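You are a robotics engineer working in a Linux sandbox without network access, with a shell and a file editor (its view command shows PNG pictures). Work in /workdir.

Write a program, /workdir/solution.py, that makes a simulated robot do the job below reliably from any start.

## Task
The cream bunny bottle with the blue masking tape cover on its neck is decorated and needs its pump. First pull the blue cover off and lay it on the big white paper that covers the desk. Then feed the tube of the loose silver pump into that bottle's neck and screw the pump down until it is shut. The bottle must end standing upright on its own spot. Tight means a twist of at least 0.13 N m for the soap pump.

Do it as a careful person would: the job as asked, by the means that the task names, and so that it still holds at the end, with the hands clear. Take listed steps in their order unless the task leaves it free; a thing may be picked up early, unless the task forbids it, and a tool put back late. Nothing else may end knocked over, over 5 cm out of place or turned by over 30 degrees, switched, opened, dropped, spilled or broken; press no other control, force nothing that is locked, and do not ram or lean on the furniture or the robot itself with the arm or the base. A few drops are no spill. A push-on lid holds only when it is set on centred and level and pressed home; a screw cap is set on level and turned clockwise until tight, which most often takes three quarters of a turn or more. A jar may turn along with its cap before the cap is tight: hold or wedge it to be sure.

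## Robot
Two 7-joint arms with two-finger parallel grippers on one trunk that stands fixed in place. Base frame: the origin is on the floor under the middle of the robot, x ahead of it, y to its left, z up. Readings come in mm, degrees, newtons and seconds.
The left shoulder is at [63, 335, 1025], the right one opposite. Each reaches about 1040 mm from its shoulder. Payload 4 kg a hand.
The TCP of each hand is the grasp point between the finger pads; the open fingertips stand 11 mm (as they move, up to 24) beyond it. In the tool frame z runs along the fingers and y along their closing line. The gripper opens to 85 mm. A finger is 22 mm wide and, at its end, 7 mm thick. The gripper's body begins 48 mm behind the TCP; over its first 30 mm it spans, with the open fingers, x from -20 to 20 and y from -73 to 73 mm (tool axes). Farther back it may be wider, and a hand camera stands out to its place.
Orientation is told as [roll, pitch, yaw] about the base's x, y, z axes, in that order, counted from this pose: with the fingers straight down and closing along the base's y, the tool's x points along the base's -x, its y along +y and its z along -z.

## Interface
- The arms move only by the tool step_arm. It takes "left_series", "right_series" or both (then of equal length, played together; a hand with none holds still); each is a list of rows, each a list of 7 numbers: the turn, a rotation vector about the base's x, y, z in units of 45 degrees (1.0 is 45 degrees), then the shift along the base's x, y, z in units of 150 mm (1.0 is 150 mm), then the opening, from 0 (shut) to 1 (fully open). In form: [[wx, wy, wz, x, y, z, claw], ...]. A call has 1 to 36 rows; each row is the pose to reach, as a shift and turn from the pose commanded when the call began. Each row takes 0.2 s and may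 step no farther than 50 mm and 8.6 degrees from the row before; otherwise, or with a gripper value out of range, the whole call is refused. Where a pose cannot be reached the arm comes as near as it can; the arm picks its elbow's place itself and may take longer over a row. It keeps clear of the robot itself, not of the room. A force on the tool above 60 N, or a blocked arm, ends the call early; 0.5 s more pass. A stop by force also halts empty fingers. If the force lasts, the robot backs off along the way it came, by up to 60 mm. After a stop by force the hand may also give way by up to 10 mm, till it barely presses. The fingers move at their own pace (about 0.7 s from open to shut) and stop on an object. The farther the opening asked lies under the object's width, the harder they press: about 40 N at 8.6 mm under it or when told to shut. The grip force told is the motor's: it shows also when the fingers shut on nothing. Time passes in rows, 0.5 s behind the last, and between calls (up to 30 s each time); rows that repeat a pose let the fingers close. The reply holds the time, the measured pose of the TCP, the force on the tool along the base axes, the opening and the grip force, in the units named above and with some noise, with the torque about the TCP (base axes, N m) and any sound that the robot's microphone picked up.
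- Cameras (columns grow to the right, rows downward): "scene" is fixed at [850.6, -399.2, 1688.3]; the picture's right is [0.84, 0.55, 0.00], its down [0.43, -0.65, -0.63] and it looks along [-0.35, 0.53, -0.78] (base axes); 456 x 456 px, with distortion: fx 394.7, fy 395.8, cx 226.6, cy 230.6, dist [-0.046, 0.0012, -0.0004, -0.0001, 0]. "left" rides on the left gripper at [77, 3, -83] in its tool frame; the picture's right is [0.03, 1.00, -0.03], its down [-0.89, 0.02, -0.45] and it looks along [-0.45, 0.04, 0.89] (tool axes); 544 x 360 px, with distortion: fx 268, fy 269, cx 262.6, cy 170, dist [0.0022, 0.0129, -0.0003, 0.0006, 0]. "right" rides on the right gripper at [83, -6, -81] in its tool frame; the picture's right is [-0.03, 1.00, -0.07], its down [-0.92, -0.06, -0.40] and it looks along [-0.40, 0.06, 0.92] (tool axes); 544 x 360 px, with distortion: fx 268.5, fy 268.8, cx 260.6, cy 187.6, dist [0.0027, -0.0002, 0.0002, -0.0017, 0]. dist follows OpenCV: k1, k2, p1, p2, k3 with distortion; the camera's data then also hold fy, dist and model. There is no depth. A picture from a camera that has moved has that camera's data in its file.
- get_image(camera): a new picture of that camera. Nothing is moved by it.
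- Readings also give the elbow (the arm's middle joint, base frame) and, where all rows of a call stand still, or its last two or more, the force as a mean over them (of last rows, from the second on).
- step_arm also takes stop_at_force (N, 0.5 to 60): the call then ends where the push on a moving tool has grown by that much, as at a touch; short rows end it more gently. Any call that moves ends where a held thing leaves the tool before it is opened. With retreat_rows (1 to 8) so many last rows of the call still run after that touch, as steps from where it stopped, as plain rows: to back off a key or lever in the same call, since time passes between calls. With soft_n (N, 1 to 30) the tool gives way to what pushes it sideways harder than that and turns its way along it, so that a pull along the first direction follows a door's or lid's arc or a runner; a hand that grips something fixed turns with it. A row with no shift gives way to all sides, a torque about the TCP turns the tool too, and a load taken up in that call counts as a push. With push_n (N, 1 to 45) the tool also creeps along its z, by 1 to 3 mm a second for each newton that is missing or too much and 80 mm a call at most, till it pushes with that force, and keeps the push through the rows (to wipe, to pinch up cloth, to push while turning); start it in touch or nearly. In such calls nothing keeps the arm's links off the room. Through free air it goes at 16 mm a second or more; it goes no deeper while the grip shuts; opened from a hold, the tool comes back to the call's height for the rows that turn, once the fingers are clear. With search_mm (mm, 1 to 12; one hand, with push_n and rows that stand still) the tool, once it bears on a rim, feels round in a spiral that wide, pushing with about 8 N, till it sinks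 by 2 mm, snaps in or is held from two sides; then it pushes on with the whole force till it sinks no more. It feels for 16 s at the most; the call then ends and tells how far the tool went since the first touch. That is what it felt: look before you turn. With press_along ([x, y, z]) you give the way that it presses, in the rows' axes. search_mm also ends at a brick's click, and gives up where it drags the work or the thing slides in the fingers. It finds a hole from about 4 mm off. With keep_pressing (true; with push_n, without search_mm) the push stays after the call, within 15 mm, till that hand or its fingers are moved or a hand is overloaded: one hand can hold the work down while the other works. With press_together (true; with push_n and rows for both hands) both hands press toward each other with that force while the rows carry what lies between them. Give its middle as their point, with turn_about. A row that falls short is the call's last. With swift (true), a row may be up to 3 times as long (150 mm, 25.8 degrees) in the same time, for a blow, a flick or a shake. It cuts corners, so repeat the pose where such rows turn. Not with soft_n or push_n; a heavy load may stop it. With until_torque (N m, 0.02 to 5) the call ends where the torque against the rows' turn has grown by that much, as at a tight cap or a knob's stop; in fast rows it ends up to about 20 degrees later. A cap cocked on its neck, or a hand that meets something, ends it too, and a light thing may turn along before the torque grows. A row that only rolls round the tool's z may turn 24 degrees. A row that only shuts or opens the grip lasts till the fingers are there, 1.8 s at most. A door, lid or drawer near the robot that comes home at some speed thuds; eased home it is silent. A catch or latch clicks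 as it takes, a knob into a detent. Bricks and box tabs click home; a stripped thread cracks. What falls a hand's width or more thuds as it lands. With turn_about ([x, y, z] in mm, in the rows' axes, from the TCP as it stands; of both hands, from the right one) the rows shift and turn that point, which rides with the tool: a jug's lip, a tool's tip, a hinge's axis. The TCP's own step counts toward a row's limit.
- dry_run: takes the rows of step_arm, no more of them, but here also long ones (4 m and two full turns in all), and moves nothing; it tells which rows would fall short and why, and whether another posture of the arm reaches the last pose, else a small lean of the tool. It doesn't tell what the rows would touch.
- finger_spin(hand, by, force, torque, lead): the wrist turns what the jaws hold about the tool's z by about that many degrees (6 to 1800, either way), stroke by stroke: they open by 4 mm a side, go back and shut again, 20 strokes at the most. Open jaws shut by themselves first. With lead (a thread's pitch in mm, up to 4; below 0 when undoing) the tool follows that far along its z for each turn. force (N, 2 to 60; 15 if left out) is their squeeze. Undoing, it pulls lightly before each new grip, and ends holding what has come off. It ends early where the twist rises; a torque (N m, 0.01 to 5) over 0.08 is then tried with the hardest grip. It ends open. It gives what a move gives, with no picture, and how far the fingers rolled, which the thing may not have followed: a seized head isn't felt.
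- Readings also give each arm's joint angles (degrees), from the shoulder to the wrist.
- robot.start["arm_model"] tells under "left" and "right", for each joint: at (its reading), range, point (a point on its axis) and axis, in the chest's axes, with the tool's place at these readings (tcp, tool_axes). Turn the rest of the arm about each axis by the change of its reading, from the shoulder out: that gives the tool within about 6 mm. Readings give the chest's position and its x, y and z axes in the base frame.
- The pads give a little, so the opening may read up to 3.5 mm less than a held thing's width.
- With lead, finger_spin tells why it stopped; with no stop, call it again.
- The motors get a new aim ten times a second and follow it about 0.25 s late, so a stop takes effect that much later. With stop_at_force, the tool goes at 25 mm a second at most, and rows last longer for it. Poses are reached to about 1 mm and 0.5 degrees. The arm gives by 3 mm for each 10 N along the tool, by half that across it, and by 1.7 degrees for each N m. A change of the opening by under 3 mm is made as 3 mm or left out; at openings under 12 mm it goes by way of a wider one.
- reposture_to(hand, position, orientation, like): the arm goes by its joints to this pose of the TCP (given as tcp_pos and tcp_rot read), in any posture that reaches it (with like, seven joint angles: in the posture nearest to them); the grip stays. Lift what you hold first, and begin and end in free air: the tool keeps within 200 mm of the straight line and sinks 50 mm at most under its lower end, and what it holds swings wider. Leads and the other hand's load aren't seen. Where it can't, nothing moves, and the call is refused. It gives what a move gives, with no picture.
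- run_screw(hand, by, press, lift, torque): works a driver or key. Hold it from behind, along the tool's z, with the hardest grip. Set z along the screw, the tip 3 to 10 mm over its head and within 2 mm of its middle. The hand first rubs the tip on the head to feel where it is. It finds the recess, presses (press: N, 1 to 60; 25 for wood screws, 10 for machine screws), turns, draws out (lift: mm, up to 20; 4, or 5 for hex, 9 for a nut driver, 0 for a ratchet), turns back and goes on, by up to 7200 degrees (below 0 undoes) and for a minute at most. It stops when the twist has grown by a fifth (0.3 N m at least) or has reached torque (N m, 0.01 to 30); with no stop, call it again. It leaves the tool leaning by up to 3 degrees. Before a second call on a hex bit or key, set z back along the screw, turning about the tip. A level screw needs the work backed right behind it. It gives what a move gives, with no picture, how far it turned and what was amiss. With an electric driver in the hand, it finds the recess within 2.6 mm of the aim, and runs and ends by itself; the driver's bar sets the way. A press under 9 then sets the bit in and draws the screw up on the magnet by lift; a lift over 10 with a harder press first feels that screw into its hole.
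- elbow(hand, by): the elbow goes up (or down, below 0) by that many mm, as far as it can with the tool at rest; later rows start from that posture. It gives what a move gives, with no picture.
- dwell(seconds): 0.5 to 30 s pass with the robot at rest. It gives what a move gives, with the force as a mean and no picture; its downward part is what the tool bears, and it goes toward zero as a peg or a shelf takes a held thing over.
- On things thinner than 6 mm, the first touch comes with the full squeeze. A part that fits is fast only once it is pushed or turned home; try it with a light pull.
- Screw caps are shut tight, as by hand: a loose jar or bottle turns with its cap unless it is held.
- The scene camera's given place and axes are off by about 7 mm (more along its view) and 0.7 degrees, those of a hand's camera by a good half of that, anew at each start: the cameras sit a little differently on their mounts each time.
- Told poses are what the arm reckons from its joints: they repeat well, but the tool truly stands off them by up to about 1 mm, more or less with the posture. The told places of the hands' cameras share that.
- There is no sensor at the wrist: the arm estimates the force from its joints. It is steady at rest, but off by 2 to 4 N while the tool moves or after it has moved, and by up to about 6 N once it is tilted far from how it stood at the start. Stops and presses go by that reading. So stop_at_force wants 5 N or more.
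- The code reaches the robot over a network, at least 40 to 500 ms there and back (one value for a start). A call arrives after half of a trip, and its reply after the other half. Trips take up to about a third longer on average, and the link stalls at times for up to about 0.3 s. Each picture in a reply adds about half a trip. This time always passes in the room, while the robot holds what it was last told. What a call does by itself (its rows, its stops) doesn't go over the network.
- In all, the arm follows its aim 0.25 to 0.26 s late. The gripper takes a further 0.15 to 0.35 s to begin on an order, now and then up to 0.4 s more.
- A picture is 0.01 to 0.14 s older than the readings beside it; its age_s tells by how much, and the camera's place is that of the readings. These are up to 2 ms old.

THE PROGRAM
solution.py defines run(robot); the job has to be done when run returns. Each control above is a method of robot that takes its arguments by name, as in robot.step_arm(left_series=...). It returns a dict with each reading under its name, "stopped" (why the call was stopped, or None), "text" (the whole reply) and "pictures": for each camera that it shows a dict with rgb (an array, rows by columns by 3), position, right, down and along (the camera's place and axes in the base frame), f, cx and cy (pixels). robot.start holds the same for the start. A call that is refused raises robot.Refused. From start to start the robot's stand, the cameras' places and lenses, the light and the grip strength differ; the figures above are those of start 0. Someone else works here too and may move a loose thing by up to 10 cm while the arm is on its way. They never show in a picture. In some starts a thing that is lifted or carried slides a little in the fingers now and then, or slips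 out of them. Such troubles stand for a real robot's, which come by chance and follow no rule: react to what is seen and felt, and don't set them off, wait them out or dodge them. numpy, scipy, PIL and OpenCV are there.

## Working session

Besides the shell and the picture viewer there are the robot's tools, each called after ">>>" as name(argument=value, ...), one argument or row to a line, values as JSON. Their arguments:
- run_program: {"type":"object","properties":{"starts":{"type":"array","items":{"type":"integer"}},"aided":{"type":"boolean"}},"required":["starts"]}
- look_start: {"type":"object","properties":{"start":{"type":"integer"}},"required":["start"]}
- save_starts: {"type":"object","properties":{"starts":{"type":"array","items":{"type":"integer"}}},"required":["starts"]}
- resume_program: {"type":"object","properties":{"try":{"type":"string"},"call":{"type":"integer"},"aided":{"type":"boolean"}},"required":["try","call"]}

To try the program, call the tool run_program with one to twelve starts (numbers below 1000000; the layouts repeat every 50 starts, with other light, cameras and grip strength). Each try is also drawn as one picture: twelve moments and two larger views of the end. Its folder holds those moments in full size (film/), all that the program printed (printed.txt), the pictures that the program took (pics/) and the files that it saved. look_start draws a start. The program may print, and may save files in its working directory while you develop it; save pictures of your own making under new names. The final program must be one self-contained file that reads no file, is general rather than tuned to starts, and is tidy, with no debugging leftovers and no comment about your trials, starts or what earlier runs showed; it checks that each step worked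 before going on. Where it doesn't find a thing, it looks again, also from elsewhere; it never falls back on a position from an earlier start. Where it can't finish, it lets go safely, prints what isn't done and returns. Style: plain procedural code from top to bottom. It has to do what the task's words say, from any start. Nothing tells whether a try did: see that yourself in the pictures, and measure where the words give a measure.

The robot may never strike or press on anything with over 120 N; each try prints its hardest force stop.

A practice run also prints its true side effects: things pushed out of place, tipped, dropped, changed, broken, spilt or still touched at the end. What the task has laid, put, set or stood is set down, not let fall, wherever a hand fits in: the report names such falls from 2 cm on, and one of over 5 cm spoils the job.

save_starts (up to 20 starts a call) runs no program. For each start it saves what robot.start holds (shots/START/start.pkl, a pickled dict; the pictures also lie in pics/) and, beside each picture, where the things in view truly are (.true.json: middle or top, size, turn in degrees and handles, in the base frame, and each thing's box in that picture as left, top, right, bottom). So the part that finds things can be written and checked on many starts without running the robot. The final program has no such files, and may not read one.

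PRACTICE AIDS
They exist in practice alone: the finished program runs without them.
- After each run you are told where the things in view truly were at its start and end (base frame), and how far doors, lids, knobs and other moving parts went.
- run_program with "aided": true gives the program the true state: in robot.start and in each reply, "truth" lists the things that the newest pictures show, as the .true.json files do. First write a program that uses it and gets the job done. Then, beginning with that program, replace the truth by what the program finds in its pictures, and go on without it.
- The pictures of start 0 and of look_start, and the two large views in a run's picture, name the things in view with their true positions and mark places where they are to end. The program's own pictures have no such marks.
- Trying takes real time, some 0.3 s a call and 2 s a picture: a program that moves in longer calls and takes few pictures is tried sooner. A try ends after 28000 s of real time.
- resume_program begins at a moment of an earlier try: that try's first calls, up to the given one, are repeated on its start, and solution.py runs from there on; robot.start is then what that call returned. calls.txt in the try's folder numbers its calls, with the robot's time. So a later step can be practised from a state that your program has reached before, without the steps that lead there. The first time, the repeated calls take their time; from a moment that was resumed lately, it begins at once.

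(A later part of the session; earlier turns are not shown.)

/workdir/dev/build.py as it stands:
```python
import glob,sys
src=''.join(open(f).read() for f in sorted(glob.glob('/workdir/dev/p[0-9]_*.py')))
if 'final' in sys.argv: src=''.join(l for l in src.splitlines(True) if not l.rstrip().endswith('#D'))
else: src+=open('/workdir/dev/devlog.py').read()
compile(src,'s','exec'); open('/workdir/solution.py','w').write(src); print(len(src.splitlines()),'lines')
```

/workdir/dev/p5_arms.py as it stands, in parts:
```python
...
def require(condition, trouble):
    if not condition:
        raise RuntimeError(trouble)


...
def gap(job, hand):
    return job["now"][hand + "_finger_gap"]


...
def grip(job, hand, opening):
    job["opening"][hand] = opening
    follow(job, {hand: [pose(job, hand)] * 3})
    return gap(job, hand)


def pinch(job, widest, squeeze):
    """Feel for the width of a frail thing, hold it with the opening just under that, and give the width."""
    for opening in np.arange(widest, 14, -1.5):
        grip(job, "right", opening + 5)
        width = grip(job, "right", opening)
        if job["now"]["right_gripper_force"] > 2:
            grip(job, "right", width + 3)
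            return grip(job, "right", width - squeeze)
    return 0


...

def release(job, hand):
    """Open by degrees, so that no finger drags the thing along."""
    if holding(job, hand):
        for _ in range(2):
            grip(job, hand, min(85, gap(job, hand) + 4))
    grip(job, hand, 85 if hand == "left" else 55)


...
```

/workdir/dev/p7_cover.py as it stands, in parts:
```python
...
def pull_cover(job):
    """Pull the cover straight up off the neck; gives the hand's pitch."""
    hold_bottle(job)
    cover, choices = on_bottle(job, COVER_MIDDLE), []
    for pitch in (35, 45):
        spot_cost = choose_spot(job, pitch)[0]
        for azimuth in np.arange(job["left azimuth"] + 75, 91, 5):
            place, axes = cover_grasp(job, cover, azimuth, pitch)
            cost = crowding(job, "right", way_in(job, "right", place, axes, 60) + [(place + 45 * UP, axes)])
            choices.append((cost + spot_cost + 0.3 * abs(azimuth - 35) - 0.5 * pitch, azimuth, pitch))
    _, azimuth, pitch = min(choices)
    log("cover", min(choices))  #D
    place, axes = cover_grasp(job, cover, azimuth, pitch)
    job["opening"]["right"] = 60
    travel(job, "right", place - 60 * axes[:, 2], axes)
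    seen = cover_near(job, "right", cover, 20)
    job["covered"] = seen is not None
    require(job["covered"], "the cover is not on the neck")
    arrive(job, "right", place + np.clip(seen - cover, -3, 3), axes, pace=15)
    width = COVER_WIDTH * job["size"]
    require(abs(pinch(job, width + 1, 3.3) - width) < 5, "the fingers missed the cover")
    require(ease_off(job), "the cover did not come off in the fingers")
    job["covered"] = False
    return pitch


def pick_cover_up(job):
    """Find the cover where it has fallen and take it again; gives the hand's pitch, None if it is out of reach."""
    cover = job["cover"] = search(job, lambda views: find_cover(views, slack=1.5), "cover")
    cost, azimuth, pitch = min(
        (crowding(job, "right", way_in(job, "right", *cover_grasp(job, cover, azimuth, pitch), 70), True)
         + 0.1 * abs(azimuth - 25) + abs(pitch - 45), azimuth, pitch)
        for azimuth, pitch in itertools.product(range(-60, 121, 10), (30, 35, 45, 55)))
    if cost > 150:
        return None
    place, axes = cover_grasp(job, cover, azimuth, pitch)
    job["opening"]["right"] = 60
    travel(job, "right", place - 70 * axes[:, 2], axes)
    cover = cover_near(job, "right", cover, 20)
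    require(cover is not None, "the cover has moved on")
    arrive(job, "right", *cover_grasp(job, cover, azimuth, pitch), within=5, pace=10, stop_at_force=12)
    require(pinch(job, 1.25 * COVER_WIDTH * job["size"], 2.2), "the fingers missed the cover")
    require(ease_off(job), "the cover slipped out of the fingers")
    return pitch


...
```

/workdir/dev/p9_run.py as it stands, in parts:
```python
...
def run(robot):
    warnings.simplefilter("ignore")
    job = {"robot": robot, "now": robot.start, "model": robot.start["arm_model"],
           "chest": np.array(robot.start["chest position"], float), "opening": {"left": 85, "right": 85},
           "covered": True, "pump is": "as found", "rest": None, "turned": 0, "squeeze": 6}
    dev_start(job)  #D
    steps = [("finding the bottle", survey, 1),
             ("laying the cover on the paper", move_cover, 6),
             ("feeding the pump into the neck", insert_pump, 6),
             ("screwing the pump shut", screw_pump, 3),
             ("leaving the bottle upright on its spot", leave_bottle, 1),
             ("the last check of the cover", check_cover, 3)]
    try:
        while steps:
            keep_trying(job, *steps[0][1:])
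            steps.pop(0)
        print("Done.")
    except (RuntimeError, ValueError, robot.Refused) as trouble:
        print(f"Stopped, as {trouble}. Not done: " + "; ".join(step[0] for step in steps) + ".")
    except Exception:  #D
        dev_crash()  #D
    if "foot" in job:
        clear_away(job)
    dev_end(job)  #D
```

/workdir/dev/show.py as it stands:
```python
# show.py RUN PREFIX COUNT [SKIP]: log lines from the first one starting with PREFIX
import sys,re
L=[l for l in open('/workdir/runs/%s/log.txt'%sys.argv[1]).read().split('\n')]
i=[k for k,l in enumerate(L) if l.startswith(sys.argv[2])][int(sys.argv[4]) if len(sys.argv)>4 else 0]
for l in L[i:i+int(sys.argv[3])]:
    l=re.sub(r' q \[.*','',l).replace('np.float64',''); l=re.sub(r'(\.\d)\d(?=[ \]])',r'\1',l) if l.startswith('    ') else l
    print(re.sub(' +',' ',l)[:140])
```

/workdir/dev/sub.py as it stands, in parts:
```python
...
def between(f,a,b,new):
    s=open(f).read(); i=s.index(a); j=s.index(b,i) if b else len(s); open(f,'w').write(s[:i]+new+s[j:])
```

```bash
cd /workdir && f(){ python3 dev/show.py $1 "cover (" $2 | sed -n '6,$p' | sed -e 's/ az .* F \[[^,]*,[^,]*,/ Fz/' -e 's/\] M [^ ]*//' | cut -c1-90; }; f 027_start88 26; echo; f 027_start92 52
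```

```text
 r 132.0 [ -7.3 -8.6 168.5] Fz 1.0 gap 60.3 60 0.1
 r 133.6 [ -7.3 -8.5 168.6] Fz 0.9 gap 40.5 39.9 0.0
 r 135.0 [ -7.3 -8.5 168.6] Fz 1.3 gap 35.1 34.9 0.1
 r 136.2 [ -7.3 -8.5 168.6] Fz 1.2 gap 38.4 38.4 0.1
 r 137.8 [ -7.5 -8.2 168.8] Fz 0.3 gap 33.6 33.4 1.9
 r 139.1 [ -7.3 -8.6 168.7] Fz 1.3 gap 36.4 36.9 0.1
 r 140.7 [ -7.6 -8.1 168.9] Fz 1.8 gap 33.6 31.9 11.6
 r 141.9 [ -7.5 -8.3 168.8] Fz 1.1 gap 37.2 36.6 0.1
 r 143.5 [ -7.5 -8.1 169.0] Fz 3.5 gap 33.6 30.3 27.8
 r 145.7 [ -8.0 -8.1 173.7] Fz 0.5 gap 33.6 30.3 27.1
 ! heard: pop
 r 147.1 [ -7.8 -8.2 179.3] Fz -0.7 gap 33.6 30.3 27.6
 r 148.5 [ -7.8 -8.1 185.6] Fz -1.8 gap 33.6 30.3 26.7
 r 149.9 [ -7.2 -8.7 191.7] Fz 0.4 gap 33.6 30.3 27.2
 r 151.3 [ -7.5 -8.7 197.4] Fz -1.1 gap 33.6 30.3 27.4
 r 152.7 [ -6.9 -7.8 204.0] Fz -0.4 gap 33.6 30.3 27.8
 r 154.2 [ -7.5 -7.8 209.9] Fz 0.5 gap 33.6 30.3 27.8
spot 9.8 [-40. -84. 10.93] 30
 r 156.3 [-49.2 -90.1 209.7] Fz -0.9 gap 33.6 30.3 26.9
 r 159.0 [-50.2 -89.2 89.0] Fz -0.5 gap 33.6 30.3 27.7
 r 160.2 [-49.8 -89.7 44.2] Fz -0.1 gap 33.6 30.3 27.2

 r 135.6 [ -8.7 -8.7 166.0] Fz 3.0 gap 60.1 60 0.1
 r 137.2 [ -8.8 -8.8 166.0] Fz 2.7 gap 39.1 39.3 0.1
 r 138.8 [ -8.8 -9.0 166.8] Fz 3.2 gap 34.4 34.3 0.1
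 r 140.0 [ -8.8 -9.0 166.7] Fz 3.2 gap 38.4 37.8 0.1
 r 141.4 [ -8.7 -9.1 166.6] Fz 3.5 gap 33.5 32.8 1.4
 r 142.6 [ -8.7 -9.1 166.5] Fz 3.3 gap 36.3 36.3 0.0
 r 144.1 [ -8.6 -9.2 166.4] Fz 3.4 gap 33.5 31.3 6.7
 r 145.3 [ -8.6 -9.2 166.3] Fz 3.3 gap 36.0 36.5 0.0
 r 146.9 [ -8.4 -9.2 166.2] Fz 3.7 gap 33.5 30.2 15.8
 r 148.3 [ -8.5 -9.1 169.5] Fz -2.3 gap 33.5 30.2 15.7
 ! heard: pop
 r 149.7 [ -7.8 -8.9 174.2] Fz -5.9 gap 33.5 30.2 15.7
 r 151.1 [ -7.9 -8.8 177.9] Fz -8.1 gap 33.5 30.2 15.6
 r 152.2 [ -8.1 -8.7 180.1] Fz -8.9 gap 33.5 30.2 15.7
 r 153.2 [ -7.6 -8.9 181.2] Fz -8.9 gap 33.5 30.2 15.6
 r 154.0 [ -8.1 -8.6 182.2] Fz -9.3 gap 33.5 30.2 15.9
 r 154.8 [ -7.5 -8.1 192.4] Fz -1.9 gap 30.4 30.2 3.0
TROUBLE the cover did not come off in the fingers
 r 156.6 [ -8.1 -8.9 191.2] Fz 2.9 gap 55.2 55 0.0
 r 158.2 [-40.4 -32.0 229.4] Fz 2.9 gap 55.2 55 0.1
 r 159.3 [-40.2 -31.6 330.5] Fz 2.1 gap 55.2 55 0.0
 l 160.9 [-1.7 9.5 23.2] Fz 0.0 gap 69.8 69.1 0.1
 l 162.5 [-1.7 9.5 23.1] Fz 0.0 gap 74.4 73.8 0.1
 l 163.3 [-1.7 9.6 22.1] Fz 0.6 gap 74.4 73.8 0.0
 l 165.8 [-1.7 9.7 22.2] Fz 0.6 gap 65.1 0 40.8
cover ((-12.267579951522848), (35.0), 45)
 r 167.5 [-44.3 -30.4 330.3] Fz 2.5 gap 55.2 60 0.0
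 r 169.6 [-43.6 -31.0 208.7] Fz 3.9 gap 60.1 60 0.0
 view 22 right
cover seen right [ 2.86 -1.89 0. ]
 r 171.3 [ -7. -7.7 166.7] Fz 3.4 gap 60.1 60 0.0
 r 173.1 [ -7.1 -7.9 166.6] Fz 3.3 gap 39.1 39.3 0.0
 r 174.7 [ -7. -7.9 166.5] Fz 3.2 gap 34.1 34.3 0.0
 r 175.9 [ -7. -7.9 166.4] Fz 3.0 gap 38.1 37.8 0.1
 r 177.3 [ -6.9 -7.9 166.4] Fz 3.4 gap 33.5 32.8 1.4
 r 178.7 [ -6.9 -7.9 166.4] Fz 3.3 gap 36.3 36.3 0.1
 r 180.2 [ -6.8 -7.9 166.4] Fz 3.3 gap 33.5 31.3 7.8
 r 181.4 [ -6.8 -7.9 166.3] Fz 3.3 gap 36.0 36.5 0.1
 r 183.0 [ -6.7 -7.9 166.3] Fz 3.3 gap 33.5 30.2 15.8
 r 184.4 [ -6.6 -7.6 169.7] Fz -3.4 gap 33.5 30.2 16.1
 r 185.8 [ -6.1 -7.3 174.3] Fz -5.9 gap 33.5 30.2 15.7
 r 187.2 [ -6.3 -7.7 177.8] Fz -8.6 gap 33.5 30.2 15.2
 r 188.4 [ -6.4 -7.9 179.7] Fz -10.0 gap 33.5 30.2 15.7
 r 189.5 [ -6. -7.3 181.0] Fz -9.6 gap 33.5 30.2 15.8
 r 190.3 [ -5.9 -7.7 181.3] Fz -9.5 gap 33.5 30.2 15.4
 r 191.1 [ -5.8 -7.6 182.7] Fz -9.6 gap 33.5 30.2 15.9
 r 191.9 [ -5.9 -7.4 183.5] Fz -10.4 gap 33.5 30.2 14.7
```

```bash
cd /workdir && cat > /tmp/ed.py <<'E'
import sys; sys.path.insert(0,'/workdir/dev'); from sub import *
D='/workdir/dev/'
between(D+'p5_arms.py','def pinch','def release','''def pinch(job, opening, force):
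    """Shut on a frail thing little by little, till the grip has about this force; gives its width, or 0."""
    for _ in range(30):
        grip(job, "right", opening + 4)
        width = grip(job, "right", opening)
        missing = force - job["now"]["right_gripper_force"]
        if abs(missing) < 2:
            return width
        opening = max(14, opening - np.clip(missing / 9, -1.2, 1.2))
    return 0


def holding(job, hand):
    return job["now"][hand + "_gripper_force"] > 4 and gap(job, hand) > 3


''')
sub(D+'p7_cover.py','''    require(abs(pinch(job, width + 1, 3.3) - width) < 5, "the fingers missed the cover")
''','''    require(abs(pinch(job, width, job["pinch"]) - width) < 5, "the fingers missed the cover")
    job["pinch"] = min(job["pinch"] + 1, COVER_GRIP + 4)
''','job["size"], 2.2)','job["size"], COVER_GRIP - 3)')
sub(D+'p0_head.py','TIGHT = ','COVER_GRIP = 13      # N; the empty cover is frail\nTIGHT = ')
sub(D+'p9_run.py','"squeeze": 6}','"squeeze": 6, "pinch": COVER_GRIP}')
E
python3 /tmp/ed.py; rm -rf /tmp/fault_*; python3 dev/build.py && cat dev/faults.py >> solution.py && echo "FAULTS='none1 none2 none3 none4 none5 none6 none7 none8 none9 none10 covertop coverspot'.split()" >> solution.py
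```

```text
1398 lines
```

>>> run_program(
  starts=[88,92,94,99,72,64,14,82,71,86,67,69],
  aided=true,
)

```text
start 88: the program ran to its end; ended at 466 s after 230 calls; force stops 0; side effects: none; picture: runs/028_start88/film.png
truly, at the start (base frame, mm): soap dispenser bottle middle [803.0, 12.0, 892.0], turned -96.0 degrees; soap pump plunger middle [608.0, -174.0, 828.0], slid to -0.0 (shut 0.0, open 13.0); soap pump middle [705.0, -185.0, 828.0], turned -96.0 degrees
truly, at the end (base frame, mm): soap dispenser bottle middle [802.0, 9.0, 892.0], turned -97.0 degrees; soap pump plunger middle [811.0, 6.0, 1003.0], slid to -0.0 (shut 0.0, open 13.0); soap pump middle [802.0, 9.0, 907.0], turned 71.0 degrees
truly, parts that move: soap pump plunger slides from 0 (shut) to 13 (open) mm: -0 at the start, -0 to -0 on the way, -0 at the end; ink pad lid turns from 0 (shut) to 180 (open) degrees: 180 at the start, 180 to 180 on the way, 180 at the end
FAULT none
The pump is shut after 362 degrees, with 0.96 N m.
Done.

start 92: the program ran to its end; ended at 539 s after 285 calls; force stops 0; side effects: none; picture: runs/028_start92/film.png
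truly, at the start (base frame, mm): soap dispenser bottle middle [755.0, 76.0, 866.0], turned -89.0 degrees; wood stain jar lid middle [584.0, 86.0, 908.0], turned 173.0 degrees; wood stain jar middle [584.0, 86.0, 850.0], turned 173.0 degrees; soap pump plunger middle [588.0, -129.0, 803.0], slid to -0.0 (shut 0.0, open 12.0); soap pump middle [684.0, -128.0, 803.0], turned -89.0 degrees; masking tape cover middle [755.0, 76.0, 937.0], turned -89.0 degrees; flat paintbrush middle [718.0, 213.0, 792.0], turned -39.0 degrees
truly, at the end (base frame, mm): soap dispenser bottle middle [754.0, 76.0, 866.0], turned -90.0 degrees; wood stain jar lid middle [584.0, 86.0, 908.0], turned 173.0 degrees; soap pump plunger middle [763.0, 76.0, 975.0], slid to -0.0 (shut 0.0, open 12.0); soap pump middle [754.0, 76.0, 880.0], turned 92.0 degrees; wood stain jar middle [584.0, 86.0, 850.0], turned 173.0 degrees
truly, parts that move: soap pump plunger slides from 0 (shut) to 12 (open) mm: -0 at the start, -0 to -0 on the way, -0 at the end
FAULT none
Trying again, as the cover did not come off in the fingers
Trying again, as the cover did not come off in the fingers
The pump is shut after 362 degrees, with 0.57 N m.
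Done.

start 94: the program ran to its end; ended at 460 s after 237 calls; force stops 0; side effects: none; picture: runs/028_start94/film.png
truly, at the start (base frame, mm): soap dispenser bottle middle [845.0, 51.0, 773.0], turned -90.0 degrees; soap pump plunger middle [695.0, -125.0, 718.0], slid to -0.0 (shut 0.0, open 11.0); soap pump middle [779.0, -123.0, 718.0], turned -88.0 degrees; frog money bank middle [644.0, 95.0, 757.0], turned -104.0 degrees
truly, at the end (base frame, mm): soap dispenser bottle middle [844.0, 50.0, 773.0], turned -91.0 degrees; soap pump plunger middle [852.0, 47.0, 870.0], slid to -0.0 (shut 0.0, open 11.0); frog money bank middle [644.0, 95.0, 757.0], turned -104.0 degrees; soap pump middle [844.0, 50.0, 786.0], turned 71.0 degrees
truly, parts that move: soap pump plunger slides from 0 (shut) to 11 (open) mm: -0 at the start, -0 to -0 on the way, -0 at the end
FAULT none
The pump is shut after 363 degrees, with 0.82 N m.
Done.

start 99: the program ran to its end; ended at 607 s after 261 calls; force stops 0; side effects: none; picture: runs/028_start99/film.png
truly, at the start (base frame, mm): soap dispenser bottle middle [769.0, 45.0, 771.0], turned -93.0 degrees; masking tape cover middle [769.0, 45.0, 836.0], turned -93.0 degrees; soap pump plunger middle [606.0, -127.0, 715.0], slid to -0.0 (shut 0.0, open 11.0); funnel middle [700.0, -298.0, 758.0], turned 27.0 degrees; soap pump middle [692.0, -132.0, 715.0], turned -92.0 degrees; flat paintbrush middle [772.0, 241.0, 705.0], turned -33.0 degrees
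truly, at the end (base frame, mm): soap dispenser bottle middle [767.0, 41.0, 771.0], turned -95.0 degrees; soap pump plunger middle [775.0, 38.0, 870.0], slid to -0.0 (shut 0.0, open 11.0); soap pump middle [767.0, 41.0, 785.0], turned 70.0 degrees
truly, parts that move: soap pump plunger slides from 0 (shut) to 11 (open) mm: -0 at the start, -0 to -0 on the way, -0 at the end
FAULT none
Trying again, as the cover did not come off in the fingers
The pump is shut after 361 degrees, with 0.41 N m.
Done.

start 72: the program ran to its end; ended at 3843 s after 1885 calls; force stops 0; side effects: none; picture: runs/028_start72/film.png
truly, at the start (base frame, mm): soap dispenser bottle middle [790.0, 40.0, 800.0], turned -96.0 degrees; kitchen roll middle [528.0, -304.0, 838.0], turned 117.0 degrees; glitter jar lid middle [585.0, 48.0, 837.0], turned -69.0 degrees; glitter jar middle [585.0, 48.0, 784.0], turned -69.0 degrees; soap pump plunger middle [614.0, -129.0, 742.0], slid to -0.0 (shut 0.0, open 12.0); soap pump middle [702.0, -138.0, 742.0], turned -95.0 degrees
truly, at the end (base frame, mm): soap dispenser bottle middle [667.0, 79.0, 799.0], turned -115.0 degrees; soap pump plunger middle [674.0, 73.0, 901.0], slid to -0.0 (shut 0.0, open 12.0); soap pump middle [667.0, 79.0, 813.0], turned 52.0 degrees; kitchen roll middle [528.0, -304.0, 838.0], turned 117.0 degrees; glitter jar lid middle [585.0, 48.0, 837.0], turned -69.0 degrees; glitter jar middle [585.0, 48.0, 784.0], turned -69.0 degrees
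truly, parts that move: soap pump plunger slides from 0 (shut) to 12 (open) mm: -0 at the start, -0 to -0 on the way, -0 at the end
FAULT none
Trying again, as the pump does not come tight
Trying again, as the pump does not come tight
Stopped, as the pump does not come tight. Not done: screwing the pump shut; leaving the bottle upright on its spot; the last check of the cover.

start 64: the program ran to its end; ended at 528 s after 277 calls; force stops 0; side effects: none; picture: runs/028_start64/film.png
truly, at the start (base frame, mm): soap dispenser bottle middle [797.0, 47.0, 781.0], turned -89.0 degrees; funnel middle [533.0, -346.0, 766.0], turned 19.0 degrees; soap pump plunger middle [649.0, -133.0, 725.0], slid to -0.0 (shut 0.0, open 11.0); kitchen roll middle [608.0, 65.0, 818.0], turned -89.0 degrees; soap pump middle [734.0, -128.0, 725.0], turned -86.0 degrees; masking tape cover middle [797.0, 47.0, 845.0], turned -89.0 degrees
truly, at the end (base frame, mm): soap dispenser bottle middle [796.0, 44.0, 781.0], turned -91.0 degrees; kitchen roll middle [608.0, 65.0, 818.0], turned -89.0 degrees; soap pump plunger middle [805.0, 42.0, 879.0], slid to -0.0 (shut 0.0, open 11.0); soap pump middle [796.0, 44.0, 794.0], turned 78.0 degrees; funnel middle [533.0, -346.0, 766.0], turned 19.0 degrees
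truly, parts that move: soap pump plunger slides from 0 (shut) to 11 (open) mm: -0 at the start, -0 to -0 on the way, -0 at the end
FAULT none
The pump is shut after 364 degrees, with 0.84 N m.
Done.

start 14: the program ran to its end; ended at 638 s after 315 calls; force stops 0; side effects: dispenser/tape was dropped, not set down; picture: runs/028_start14/film.png
truly, at the start (base frame, mm): soap dispenser bottle middle [797.0, 47.0, 781.0], turned -89.0 degrees; kitchen roll middle [609.0, 65.0, 818.0], turned -89.0 degrees; funnel middle [533.0, -346.0, 766.0], turned 19.0 degrees; soap pump plunger middle [649.0, -133.0, 725.0], slid to -0.0 (shut 0.0, open 11.0); masking tape cover middle [797.0, 47.0, 845.0], turned -89.0 degrees; soap pump middle [734.0, -129.0, 725.0], turned -87.0 degrees; flat paintbrush middle [743.0, 166.0, 715.0], turned 7.0 degrees
truly, at the end (base frame, mm): soap dispenser bottle middle [798.0, 47.0, 781.0], turned -89.0 degrees; kitchen roll middle [609.0, 65.0, 818.0], turned -89.0 degrees; soap pump plunger middle [806.0, 46.0, 879.0], slid to -0.0 (shut 0.0, open 11.0); soap pump middle [798.0, 47.0, 794.0], turned 86.0 degrees; funnel middle [533.0, -346.0, 766.0], turned 19.0 degrees
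truly, parts that move: soap pump plunger slides from 0 (shut) to 11 (open) mm: -0 at the start, -0 to -0 on the way, -0 at the end
FAULT covertop
Trying again, as the cover slipped out of the fingers
The pump is shut after 364 degrees, with 1.14 N m.
Done.

start 82: the program ran to its end; ended at 466 s after 224 calls; force stops 0; side effects: none; picture: runs/028_start82/film.png
truly, at the start (base frame, mm): soap dispenser bottle middle [846.0, 19.0, 895.0], turned -95.0 degrees; glitter jar lid middle [597.0, -10.0, 939.0], turned 129.0 degrees; glitter jar middle [597.0, -10.0, 879.0], turned 129.0 degrees; soap pump plunger middle [653.0, -175.0, 830.0], slid to -0.0 (shut 0.0, open 13.0); kitchen roll middle [714.0, -339.0, 938.0], turned -159.0 degrees; soap pump middle [751.0, -185.0, 830.0], turned -95.0 degrees
truly, at the end (base frame, mm): soap dispenser bottle middle [843.0, 24.0, 895.0], turned -96.0 degrees; glitter jar lid middle [597.0, -10.0, 939.0], turned 129.0 degrees; kitchen roll middle [714.0, -339.0, 938.0], turned -159.0 degrees; soap pump plunger middle [851.0, 18.0, 1009.0], slid to -0.0 (shut 0.0, open 13.0); soap pump middle [843.0, 24.0, 910.0], turned 56.0 degrees; glitter jar middle [597.0, -10.0, 879.0], turned 129.0 degrees
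truly, parts that move: soap pump plunger slides from 0 (shut) to 13 (open) mm: -0 at the start, -0 to -0 on the way, -0 at the end; ink pad lid turns from 0 (shut) to 180 (open) degrees: 180 at the start, 180 to 180 on the way, 180 at the end
FAULT none
The pump is shut after 364 degrees, with 0.69 N m.
Done.

start 71: the program ran to its end; ended at 443 s after 216 calls; force stops 0; side effects: none; picture: runs/028_start71/film.png
truly, at the start (base frame, mm): soap dispenser bottle middle [792.0, 2.0, 780.0], turned -97.0 degrees; soap pump plunger middle [618.0, -160.0, 723.0], slid to -0.0 (shut 0.0, open 11.0); soap pump middle [703.0, -171.0, 724.0], turned -97.0 degrees; masking tape cover middle [792.0, 2.0, 844.0], turned -97.0 degrees; flat paintbrush middle [775.0, 246.0, 713.0], turned 22.0 degrees
truly, at the end (base frame, mm): soap dispenser bottle middle [791.0, 0.0, 780.0], turned -98.0 degrees; soap pump plunger middle [799.0, -1.0, 879.0], slid to -0.0 (shut 0.0, open 11.0); soap pump middle [791.0, 0.0, 793.0], turned 81.0 degrees
truly, parts that move: soap pump plunger slides from 0 (shut) to 11 (open) mm: -0 at the start, -0 to -0 on the way, -0 at the end; ink pad lid turns from 0 (shut) to 180 (open) degrees: 180 at the start, 180 to 180 on the way, 180 at the end
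FAULT none
The pump is shut after 361 degrees, with 0.90 N m.
Done.

start 86: the program ran to its end; ended at 510 s after 262 calls; force stops 0; side effects: none; picture: runs/028_start86/film.png
truly, at the start (base frame, mm): soap dispenser bottle middle [831.0, 119.0, 805.0], turned -84.0 degrees; funnel middle [667.0, -271.0, 789.0], turned -136.0 degrees; soap pump plunger middle [693.0, -83.0, 747.0], slid to -0.0 (shut 0.0, open 12.0); masking tape cover middle [831.0, 119.0, 872.0], turned -84.0 degrees; soap pump middle [781.0, -75.0, 747.0], turned -84.0 degrees; flat paintbrush middle [784.0, 316.0, 737.0], turned -2.0 degrees
truly, at the end (base frame, mm): soap dispenser bottle middle [831.0, 117.0, 805.0], turned -85.0 degrees; soap pump plunger middle [839.0, 115.0, 907.0], slid to -0.0 (shut 0.0, open 12.0); soap pump middle [831.0, 117.0, 819.0], turned 74.0 degrees; funnel middle [667.0, -271.0, 789.0], turned -136.0 degrees
truly, parts that move: soap pump plunger slides from 0 (shut) to 12 (open) mm: -0 at the start, -0 to 0.1 on the way, -0 at the end; ink pad lid turns from 0 (shut) to 180 (open) degrees: 180 at the start, 180 to 180 on the way, 180 at the end
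FAULT none
The pump is shut after 362 degrees, with 0.99 N m.
Done.

start 67: the program ran to its end; ended at 433 s after 221 calls; force stops 0; side effects: none; picture: runs/028_start67/film.png
truly, at the start (base frame, mm): soap dispenser bottle middle [779.0, 181.0, 872.0], turned -85.0 degrees; masking tape cover middle [779.0, 181.0, 944.0], turned -85.0 degrees; flat paintbrush middle [686.0, 329.0, 797.0], turned -61.0 degrees; soap pump plunger middle [624.0, -35.0, 808.0], slid to -0.0 (shut 0.0, open 13.0); soap pump middle [720.0, -28.0, 809.0], turned -85.0 degrees
truly, at the end (base frame, mm): soap dispenser bottle middle [778.0, 180.0, 872.0], turned -84.0 degrees; soap pump plunger middle [788.0, 178.0, 982.0], slid to -0.0 (shut 0.0, open 13.0); soap pump middle [778.0, 180.0, 886.0], turned 74.0 degrees
truly, parts that move: soap pump plunger slides from 0 (shut) to 13 (open) mm: -0 at the start, -0 to -0 on the way, -0 at the end
FAULT none
The pump is shut after 360 degrees, with 0.46 N m.
Done.

start 69: the program ran to its end; ended at 533 s after 280 calls; force stops 0; side effects: dispenser/tape was dropped, not set down; picture: runs/028_start69/film.png
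truly, at the start (base frame, mm): soap dispenser bottle middle [817.0, 3.0, 890.0], turned -92.0 degrees; wood stain jar lid middle [605.0, 28.0, 932.0], turned -152.0 degrees; wood stain jar middle [605.0, 28.0, 873.0], turned -152.0 degrees; soap pump plunger middle [636.0, -195.0, 826.0], slid to -0.0 (shut 0.0, open 13.0); masking tape cover middle [817.0, 3.0, 963.0], turned -92.0 degrees; soap pump middle [733.0, -199.0, 827.0], turned -92.0 degrees
truly, at the end (base frame, mm): soap dispenser bottle middle [817.0, 3.0, 890.0], turned -92.0 degrees; wood stain jar lid middle [605.0, 28.0, 932.0], turned -152.0 degrees; soap pump plunger middle [826.0, 2.0, 1002.0], slid to -0.0 (shut 0.0, open 13.0); wood stain jar middle [605.0, 28.0, 873.0], turned -152.0 degrees; soap pump middle [817.0, 3.0, 905.0], turned 82.0 degrees
truly, parts that move: soap pump plunger slides from 0 (shut) to 13 (open) mm: -0 at the start, -0 to -0 on the way, -0 at the end
FAULT coverspot
Trying again, as the cover slipped out of the fingers
The pump is shut after 361 degrees, with 0.90 N m.
Done.
```

```bash
cd /workdir && ls && ls dev && wc -l dev/p*.py
```

```text
dev
pics
runs
shots
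solution.py
start0
a1.py
a10.py
a11.py
a12.py
a2.py
a3.py
a4.py
a5.py
a6.py
a7.py
a8.py
a9.py
b1.py
b2.py
b3.py
b4.py
bak019
bak025
brief.sh
build.py
c1.py
c2.py
c3.py
c4.py
c5.py
cache
cam.py
clutter.png
clutter.py
devlog.py
e1.py
e2.py
e3.py
e4.py
e5.py
e6.py
e7.py
e8.py
e9.py
faults.py
final_026.py
jobs.py
kin.py
lib0.py
m0.png
m12.png
m24.png
m36.png
m48.png
mont.py
off.py
p0_head.py
p1_cam.py
p2_cover.py
p3_desk.py
p4_shape.py
p5_arms.py
p6_plan.py
p7_cover.py
p8_pump.py
p9_run.py
show.py
sub.py
sum.py
t.png
tile.py
   69 dev/p0_head.py
   85 dev/p1_cam.py
   48 dev/p2_cover.py
  124 dev/p3_desk.py
  127 dev/p4_shape.py
  192 dev/p5_arms.py
  105 dev/p6_plan.py
  192 dev/p7_cover.py
  335 dev/p8_pump.py
   70 dev/p9_run.py
 1347 total
```

```bash
cd /workdir && cat dev/p0_head.py dev/p1*.py dev/p2*.py
```

```text
"""Uncover the bunny bottle, lay the cover on the paper and screw the pump in.

The left hand steadies the bottle by its foot; the right hand does the work.
Lengths are in mm and angles in degrees, in the base frame unless said otherwise.
The shapes of the things are given for a bottle 145 mm tall and are scaled to the
size that is measured.
"""
import contextlib
import itertools
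import warnings

import cv2
import numpy as np
from scipy import ndimage
from scipy.optimize import least_squares
from scipy.spatial.transform import Rotation

HANDS = ("left", "right")
SIDES = (("left", 1), ("right", -1))
UP = np.array([0.0, 0.0, 1.0])
FINGERS_DOWN = np.diag([-1.0, 1.0, -1.0])
WRIST = 310          # from the wrist to the TCP
REACH = 722          # from the shoulder to the wrist, with the elbow still a little bent
FREE_AIR = 330       # above the desk, clear of all that stands on it
SIDE_PITCH = 20      # of the right hand at the upright collar
COLLAR_BITE = 3      # the pads take the collar this far above its middle

FOOT_WIDTH = 62.5
NECK_TOP = 145
COVER_MIDDLE = 139
COVER_WIDTH = 31
COLLAR_WIDTH = 32
COLLAR_SHUT = 138.5  # height of the collar's middle when screwed down
TUBE_LENGTH = 121    # from the collar's middle
THREAD_LEAD = 3.8
SPOUT_REACH = 57     # from the pump's axis
COVER_GRIP = 13      # N; the empty cover is frail
TIGHT = 0.3          # N m; the 0.13 asked for, and a margin for the readings


# ---------------------------------------------------------------- geometry

def unit(v):
    v = np.asarray(v, float)
    return v / np.maximum(np.linalg.norm(v, axis=-1, keepdims=True), 1e-9)


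def turn(vector):
    return Rotation.from_rotvec(vector, degrees=True).as_matrix()


def level(azimuth):
    a = np.radians(azimuth)
    return np.stack([np.cos(a), np.sin(a), 0 * a], -1)


def bearing(v):
    return float(np.degrees(np.arctan2(v[1], v[0])))


def wrapped(angle):
    return (angle + 180) % 360 - 180


def attitude(azimuth, pitch, camera_up=True):
    """Tool axes with the fingers toward azimuth, pitched down, closing level."""
    z = level(azimuth) * np.cos(np.radians(pitch)) - UP * np.sin(np.radians(pitch))
    y = level(azimuth + (-90 if camera_up else 90))
    return np.column_stack([np.cross(y, z), y, z])


# ---------------------------------------------------------------- pictures

def make_view(camera, picture, tool=None):
    """An undistorted picture, with a mask of what the open fingers leave visible."""
    lens = np.array([[picture["f"], 0, picture["cx"]],
                     [0, picture.get("fy", picture["f"]), picture["cy"]], [0, 0, 1.0]])
    size = picture["rgb"].shape[1::-1]
    distortion = np.array(picture.get("dist", [0] * 5), float)
    maps = cv2.initUndistortRectifyMap(lens, distortion, None, lens, size, cv2.CV_32FC1)
    rgb = cv2.remap(np.asarray(picture["rgb"], np.uint8), *maps, cv2.INTER_CUBIC,
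                    borderMode=cv2.BORDER_REPLICATE)
    view = {"camera": camera, "rgb": rgb, "lens": lens,
            "eye": np.array(picture["position"], float),
            "axes": np.column_stack([picture[k] for k in ("right", "down", "along")]),
            "visible": np.ones(rgb.shape[:2], np.uint8)}
    if tool is not None:
        for side, box in itertools.product((-1, 1), (((-13, 13), (40, 58), (-30, 14)),
                                                     ((-22, 22), (30, 78), (-60, -22)),
                                                     ((-30, 30), (0, 78), (-70, -45)))):
            corners = np.array(list(itertools.product(*box))) * [1, side, 1]
            outline = project(view, corners @ tool[1].T + tool[0]).astype(np.int32)
            cv2.fillConvexPoly(view["visible"], cv2.convexHull(outline), 0)
    return view


def corrected(view, mounts):
    """The view with the error of its camera's mount taken out."""
    error = mounts[view["camera"]]
    return dict(view, eye=view["eye"] + view["axes"] @ error[:3], axes=view["axes"] @ turn(error[3:]))


def project(view, points):
    q = (points - view["eye"]) @ (view["axes"] @ view["lens"].T)
    return q[..., :2] / np.maximum(q[..., 2:], 1.0)


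def rays(view, pixels):
    pixels = np.asarray(pixels, float)
    q = np.concatenate([pixels, np.ones_like(pixels[..., :1])], -1)
    return unit(q @ (view["axes"] @ np.linalg.inv(view["lens"])).T)


def meeting_point(eyes, directions):
    across = np.eye(3) - directions[:, :, None] * directions[:, None, :]
    return np.linalg.lstsq(across.sum(0), np.einsum("nij,nj->i", across, eyes), rcond=None)[0]


def ray_gaps(a, b, pixels_a, pixels_b):
    """How far matched rays of two views miss each other, in pixels."""
    ra, rb, base = rays(a, pixels_a), rays(b, pixels_b), unit(b["eye"] - a["eye"])
    na, nb = np.cross(base, ra), np.cross(base, rb)
    return a["lens"][0, 0] * (na * rb).sum(1) / np.sqrt((na ** 2 + nb ** 2).sum(1) + 1e-6)


def calibrate(views):
    """Mount errors (shift, turn) of the cameras that make matched features agree."""
    sift = cv2.SIFT_create(1200, contrastThreshold=0.015, enable_precise_upscale=True)
    features = [sift.detectAndCompute(cv2.cvtColor(v["rgb"], cv2.COLOR_RGB2GRAY), v["visible"])
                for v in views]
    pairs = []
    for i, j in itertools.combinations(range(len(views)), 2):
        (spots_i, looks_i), (spots_j, looks_j) = features[i], features[j]
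        if min(len(spots_i), len(spots_j)) < 8 or np.linalg.norm(views[i]["eye"] - views[j]["eye"]) < 60:
            continue
        good = [m for m, other in cv2.BFMatcher().knnMatch(looks_i, looks_j, 2)
                if m.distance < 0.75 * other.distance and spots_i[m.queryIdx].size < 12]
        if len(good) >= 8:
            a = np.array([spots_i[m.queryIdx].pt for m in good])
            b = np.array([spots_j[m.trainIdx].pt for m in good])
            keep = np.abs(ray_gaps(views[i], views[j], a, b)) < 8
            pairs.append((i, j, a[keep], b[keep]))
    cameras = HANDS + ("scene",)
    spread = np.outer([1, 1, 2], [2.5, 2.5, 3.5, 0.3, 0.3, 0.3]).ravel()

    def misfit(x):
        mounts = dict(zip(cameras, (x * spread).reshape(3, 6)))
        moved = [corrected(v, mounts) for v in views]
        return np.concatenate([ray_gaps(moved[i], moved[j], a, b) for i, j, a, b in pairs] + [0.2 * x] * 8)

    x = np.zeros(18)
    for tolerance in (2.0, 0.5):
        x = least_squares(misfit, x, loss="cauchy", f_scale=tolerance, max_nfev=15).x
    return dict(zip(cameras, (x * spread).reshape(3, 6)))


# ---------------------------------------------------------------- the blue cover

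def blue_blobs(view):
    """Rays to the whole patches of tape blue in a view, with their widths in radians."""
    hsv = cv2.cvtColor(cv2.GaussianBlur(view["rgb"], (0, 0), 0.7), cv2.COLOR_RGB2HSV)
    mask = cv2.inRange(hsv, (96, 105, 45), (116, 255, 255))
    count, labels, boxes, _ = cv2.connectedComponentsWithStats(mask)
    blobs = []
    for k in range(1, count):
        left, top, width, height, area = boxes[k]
        whole = left > 0 and top > 0 and left + width < mask.shape[1] and top + height < mask.shape[0]
        if whole and area > 40 and area > 0.3 * max(width, height) ** 2:
            bundle = rays(view, np.argwhere(labels == k)[:, ::-1])
            solid = (bundle @ view["axes"][:, 2]) ** 3 / view["lens"][0, 0] ** 2
            blobs.append((unit(solid @ bundle), 2 * np.sqrt(solid.sum() / np.pi)))
    return blobs


def find_cover(views, needed=2, slack=1):
    """The middle of the blue thing of the cover's size that most views agree on, or None."""
    seen = [(v["eye"], ray, width) for v in views for ray, width in blue_blobs(v)]
    if len(seen) < needed:
        return None
    eyes, directions, widths = (np.array(column) for column in zip(*seen))
    best = np.zeros(len(seen), bool)
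    for pair in map(list, itertools.combinations(range(len(seen)), 2)):
        if directions[pair[0]] @ directions[pair[1]] < 0.985:
            offsets = meeting_point(eyes[pair], directions[pair]) - eyes
            ranges = (offsets * directions).sum(1)
            misses = np.linalg.norm(np.cross(offsets, directions), axis=1)
            agree = (misses < slack * (2 + 0.006 * ranges)) & (np.abs(widths * ranges - 33) < 8)
            if agree.sum() > best.sum():
                best = agree
    return meeting_point(eyes[best], directions[best]) if best.sum() >= needed else None


def cover_at_height(view, expected):
    """The cover's middle from one view, given its height; the one nearest to where it is expected."""
    found = []
    for ray, width in blue_blobs(view):
        distance = (expected[2] - view["eye"][2]) / min(ray[2], -0.05)
        if abs(width * distance - 33) < 9:
            found.append(view["eye"] + distance * ray)
    return min(found, key=lambda place: np.linalg.norm(place - expected), default=None)
```

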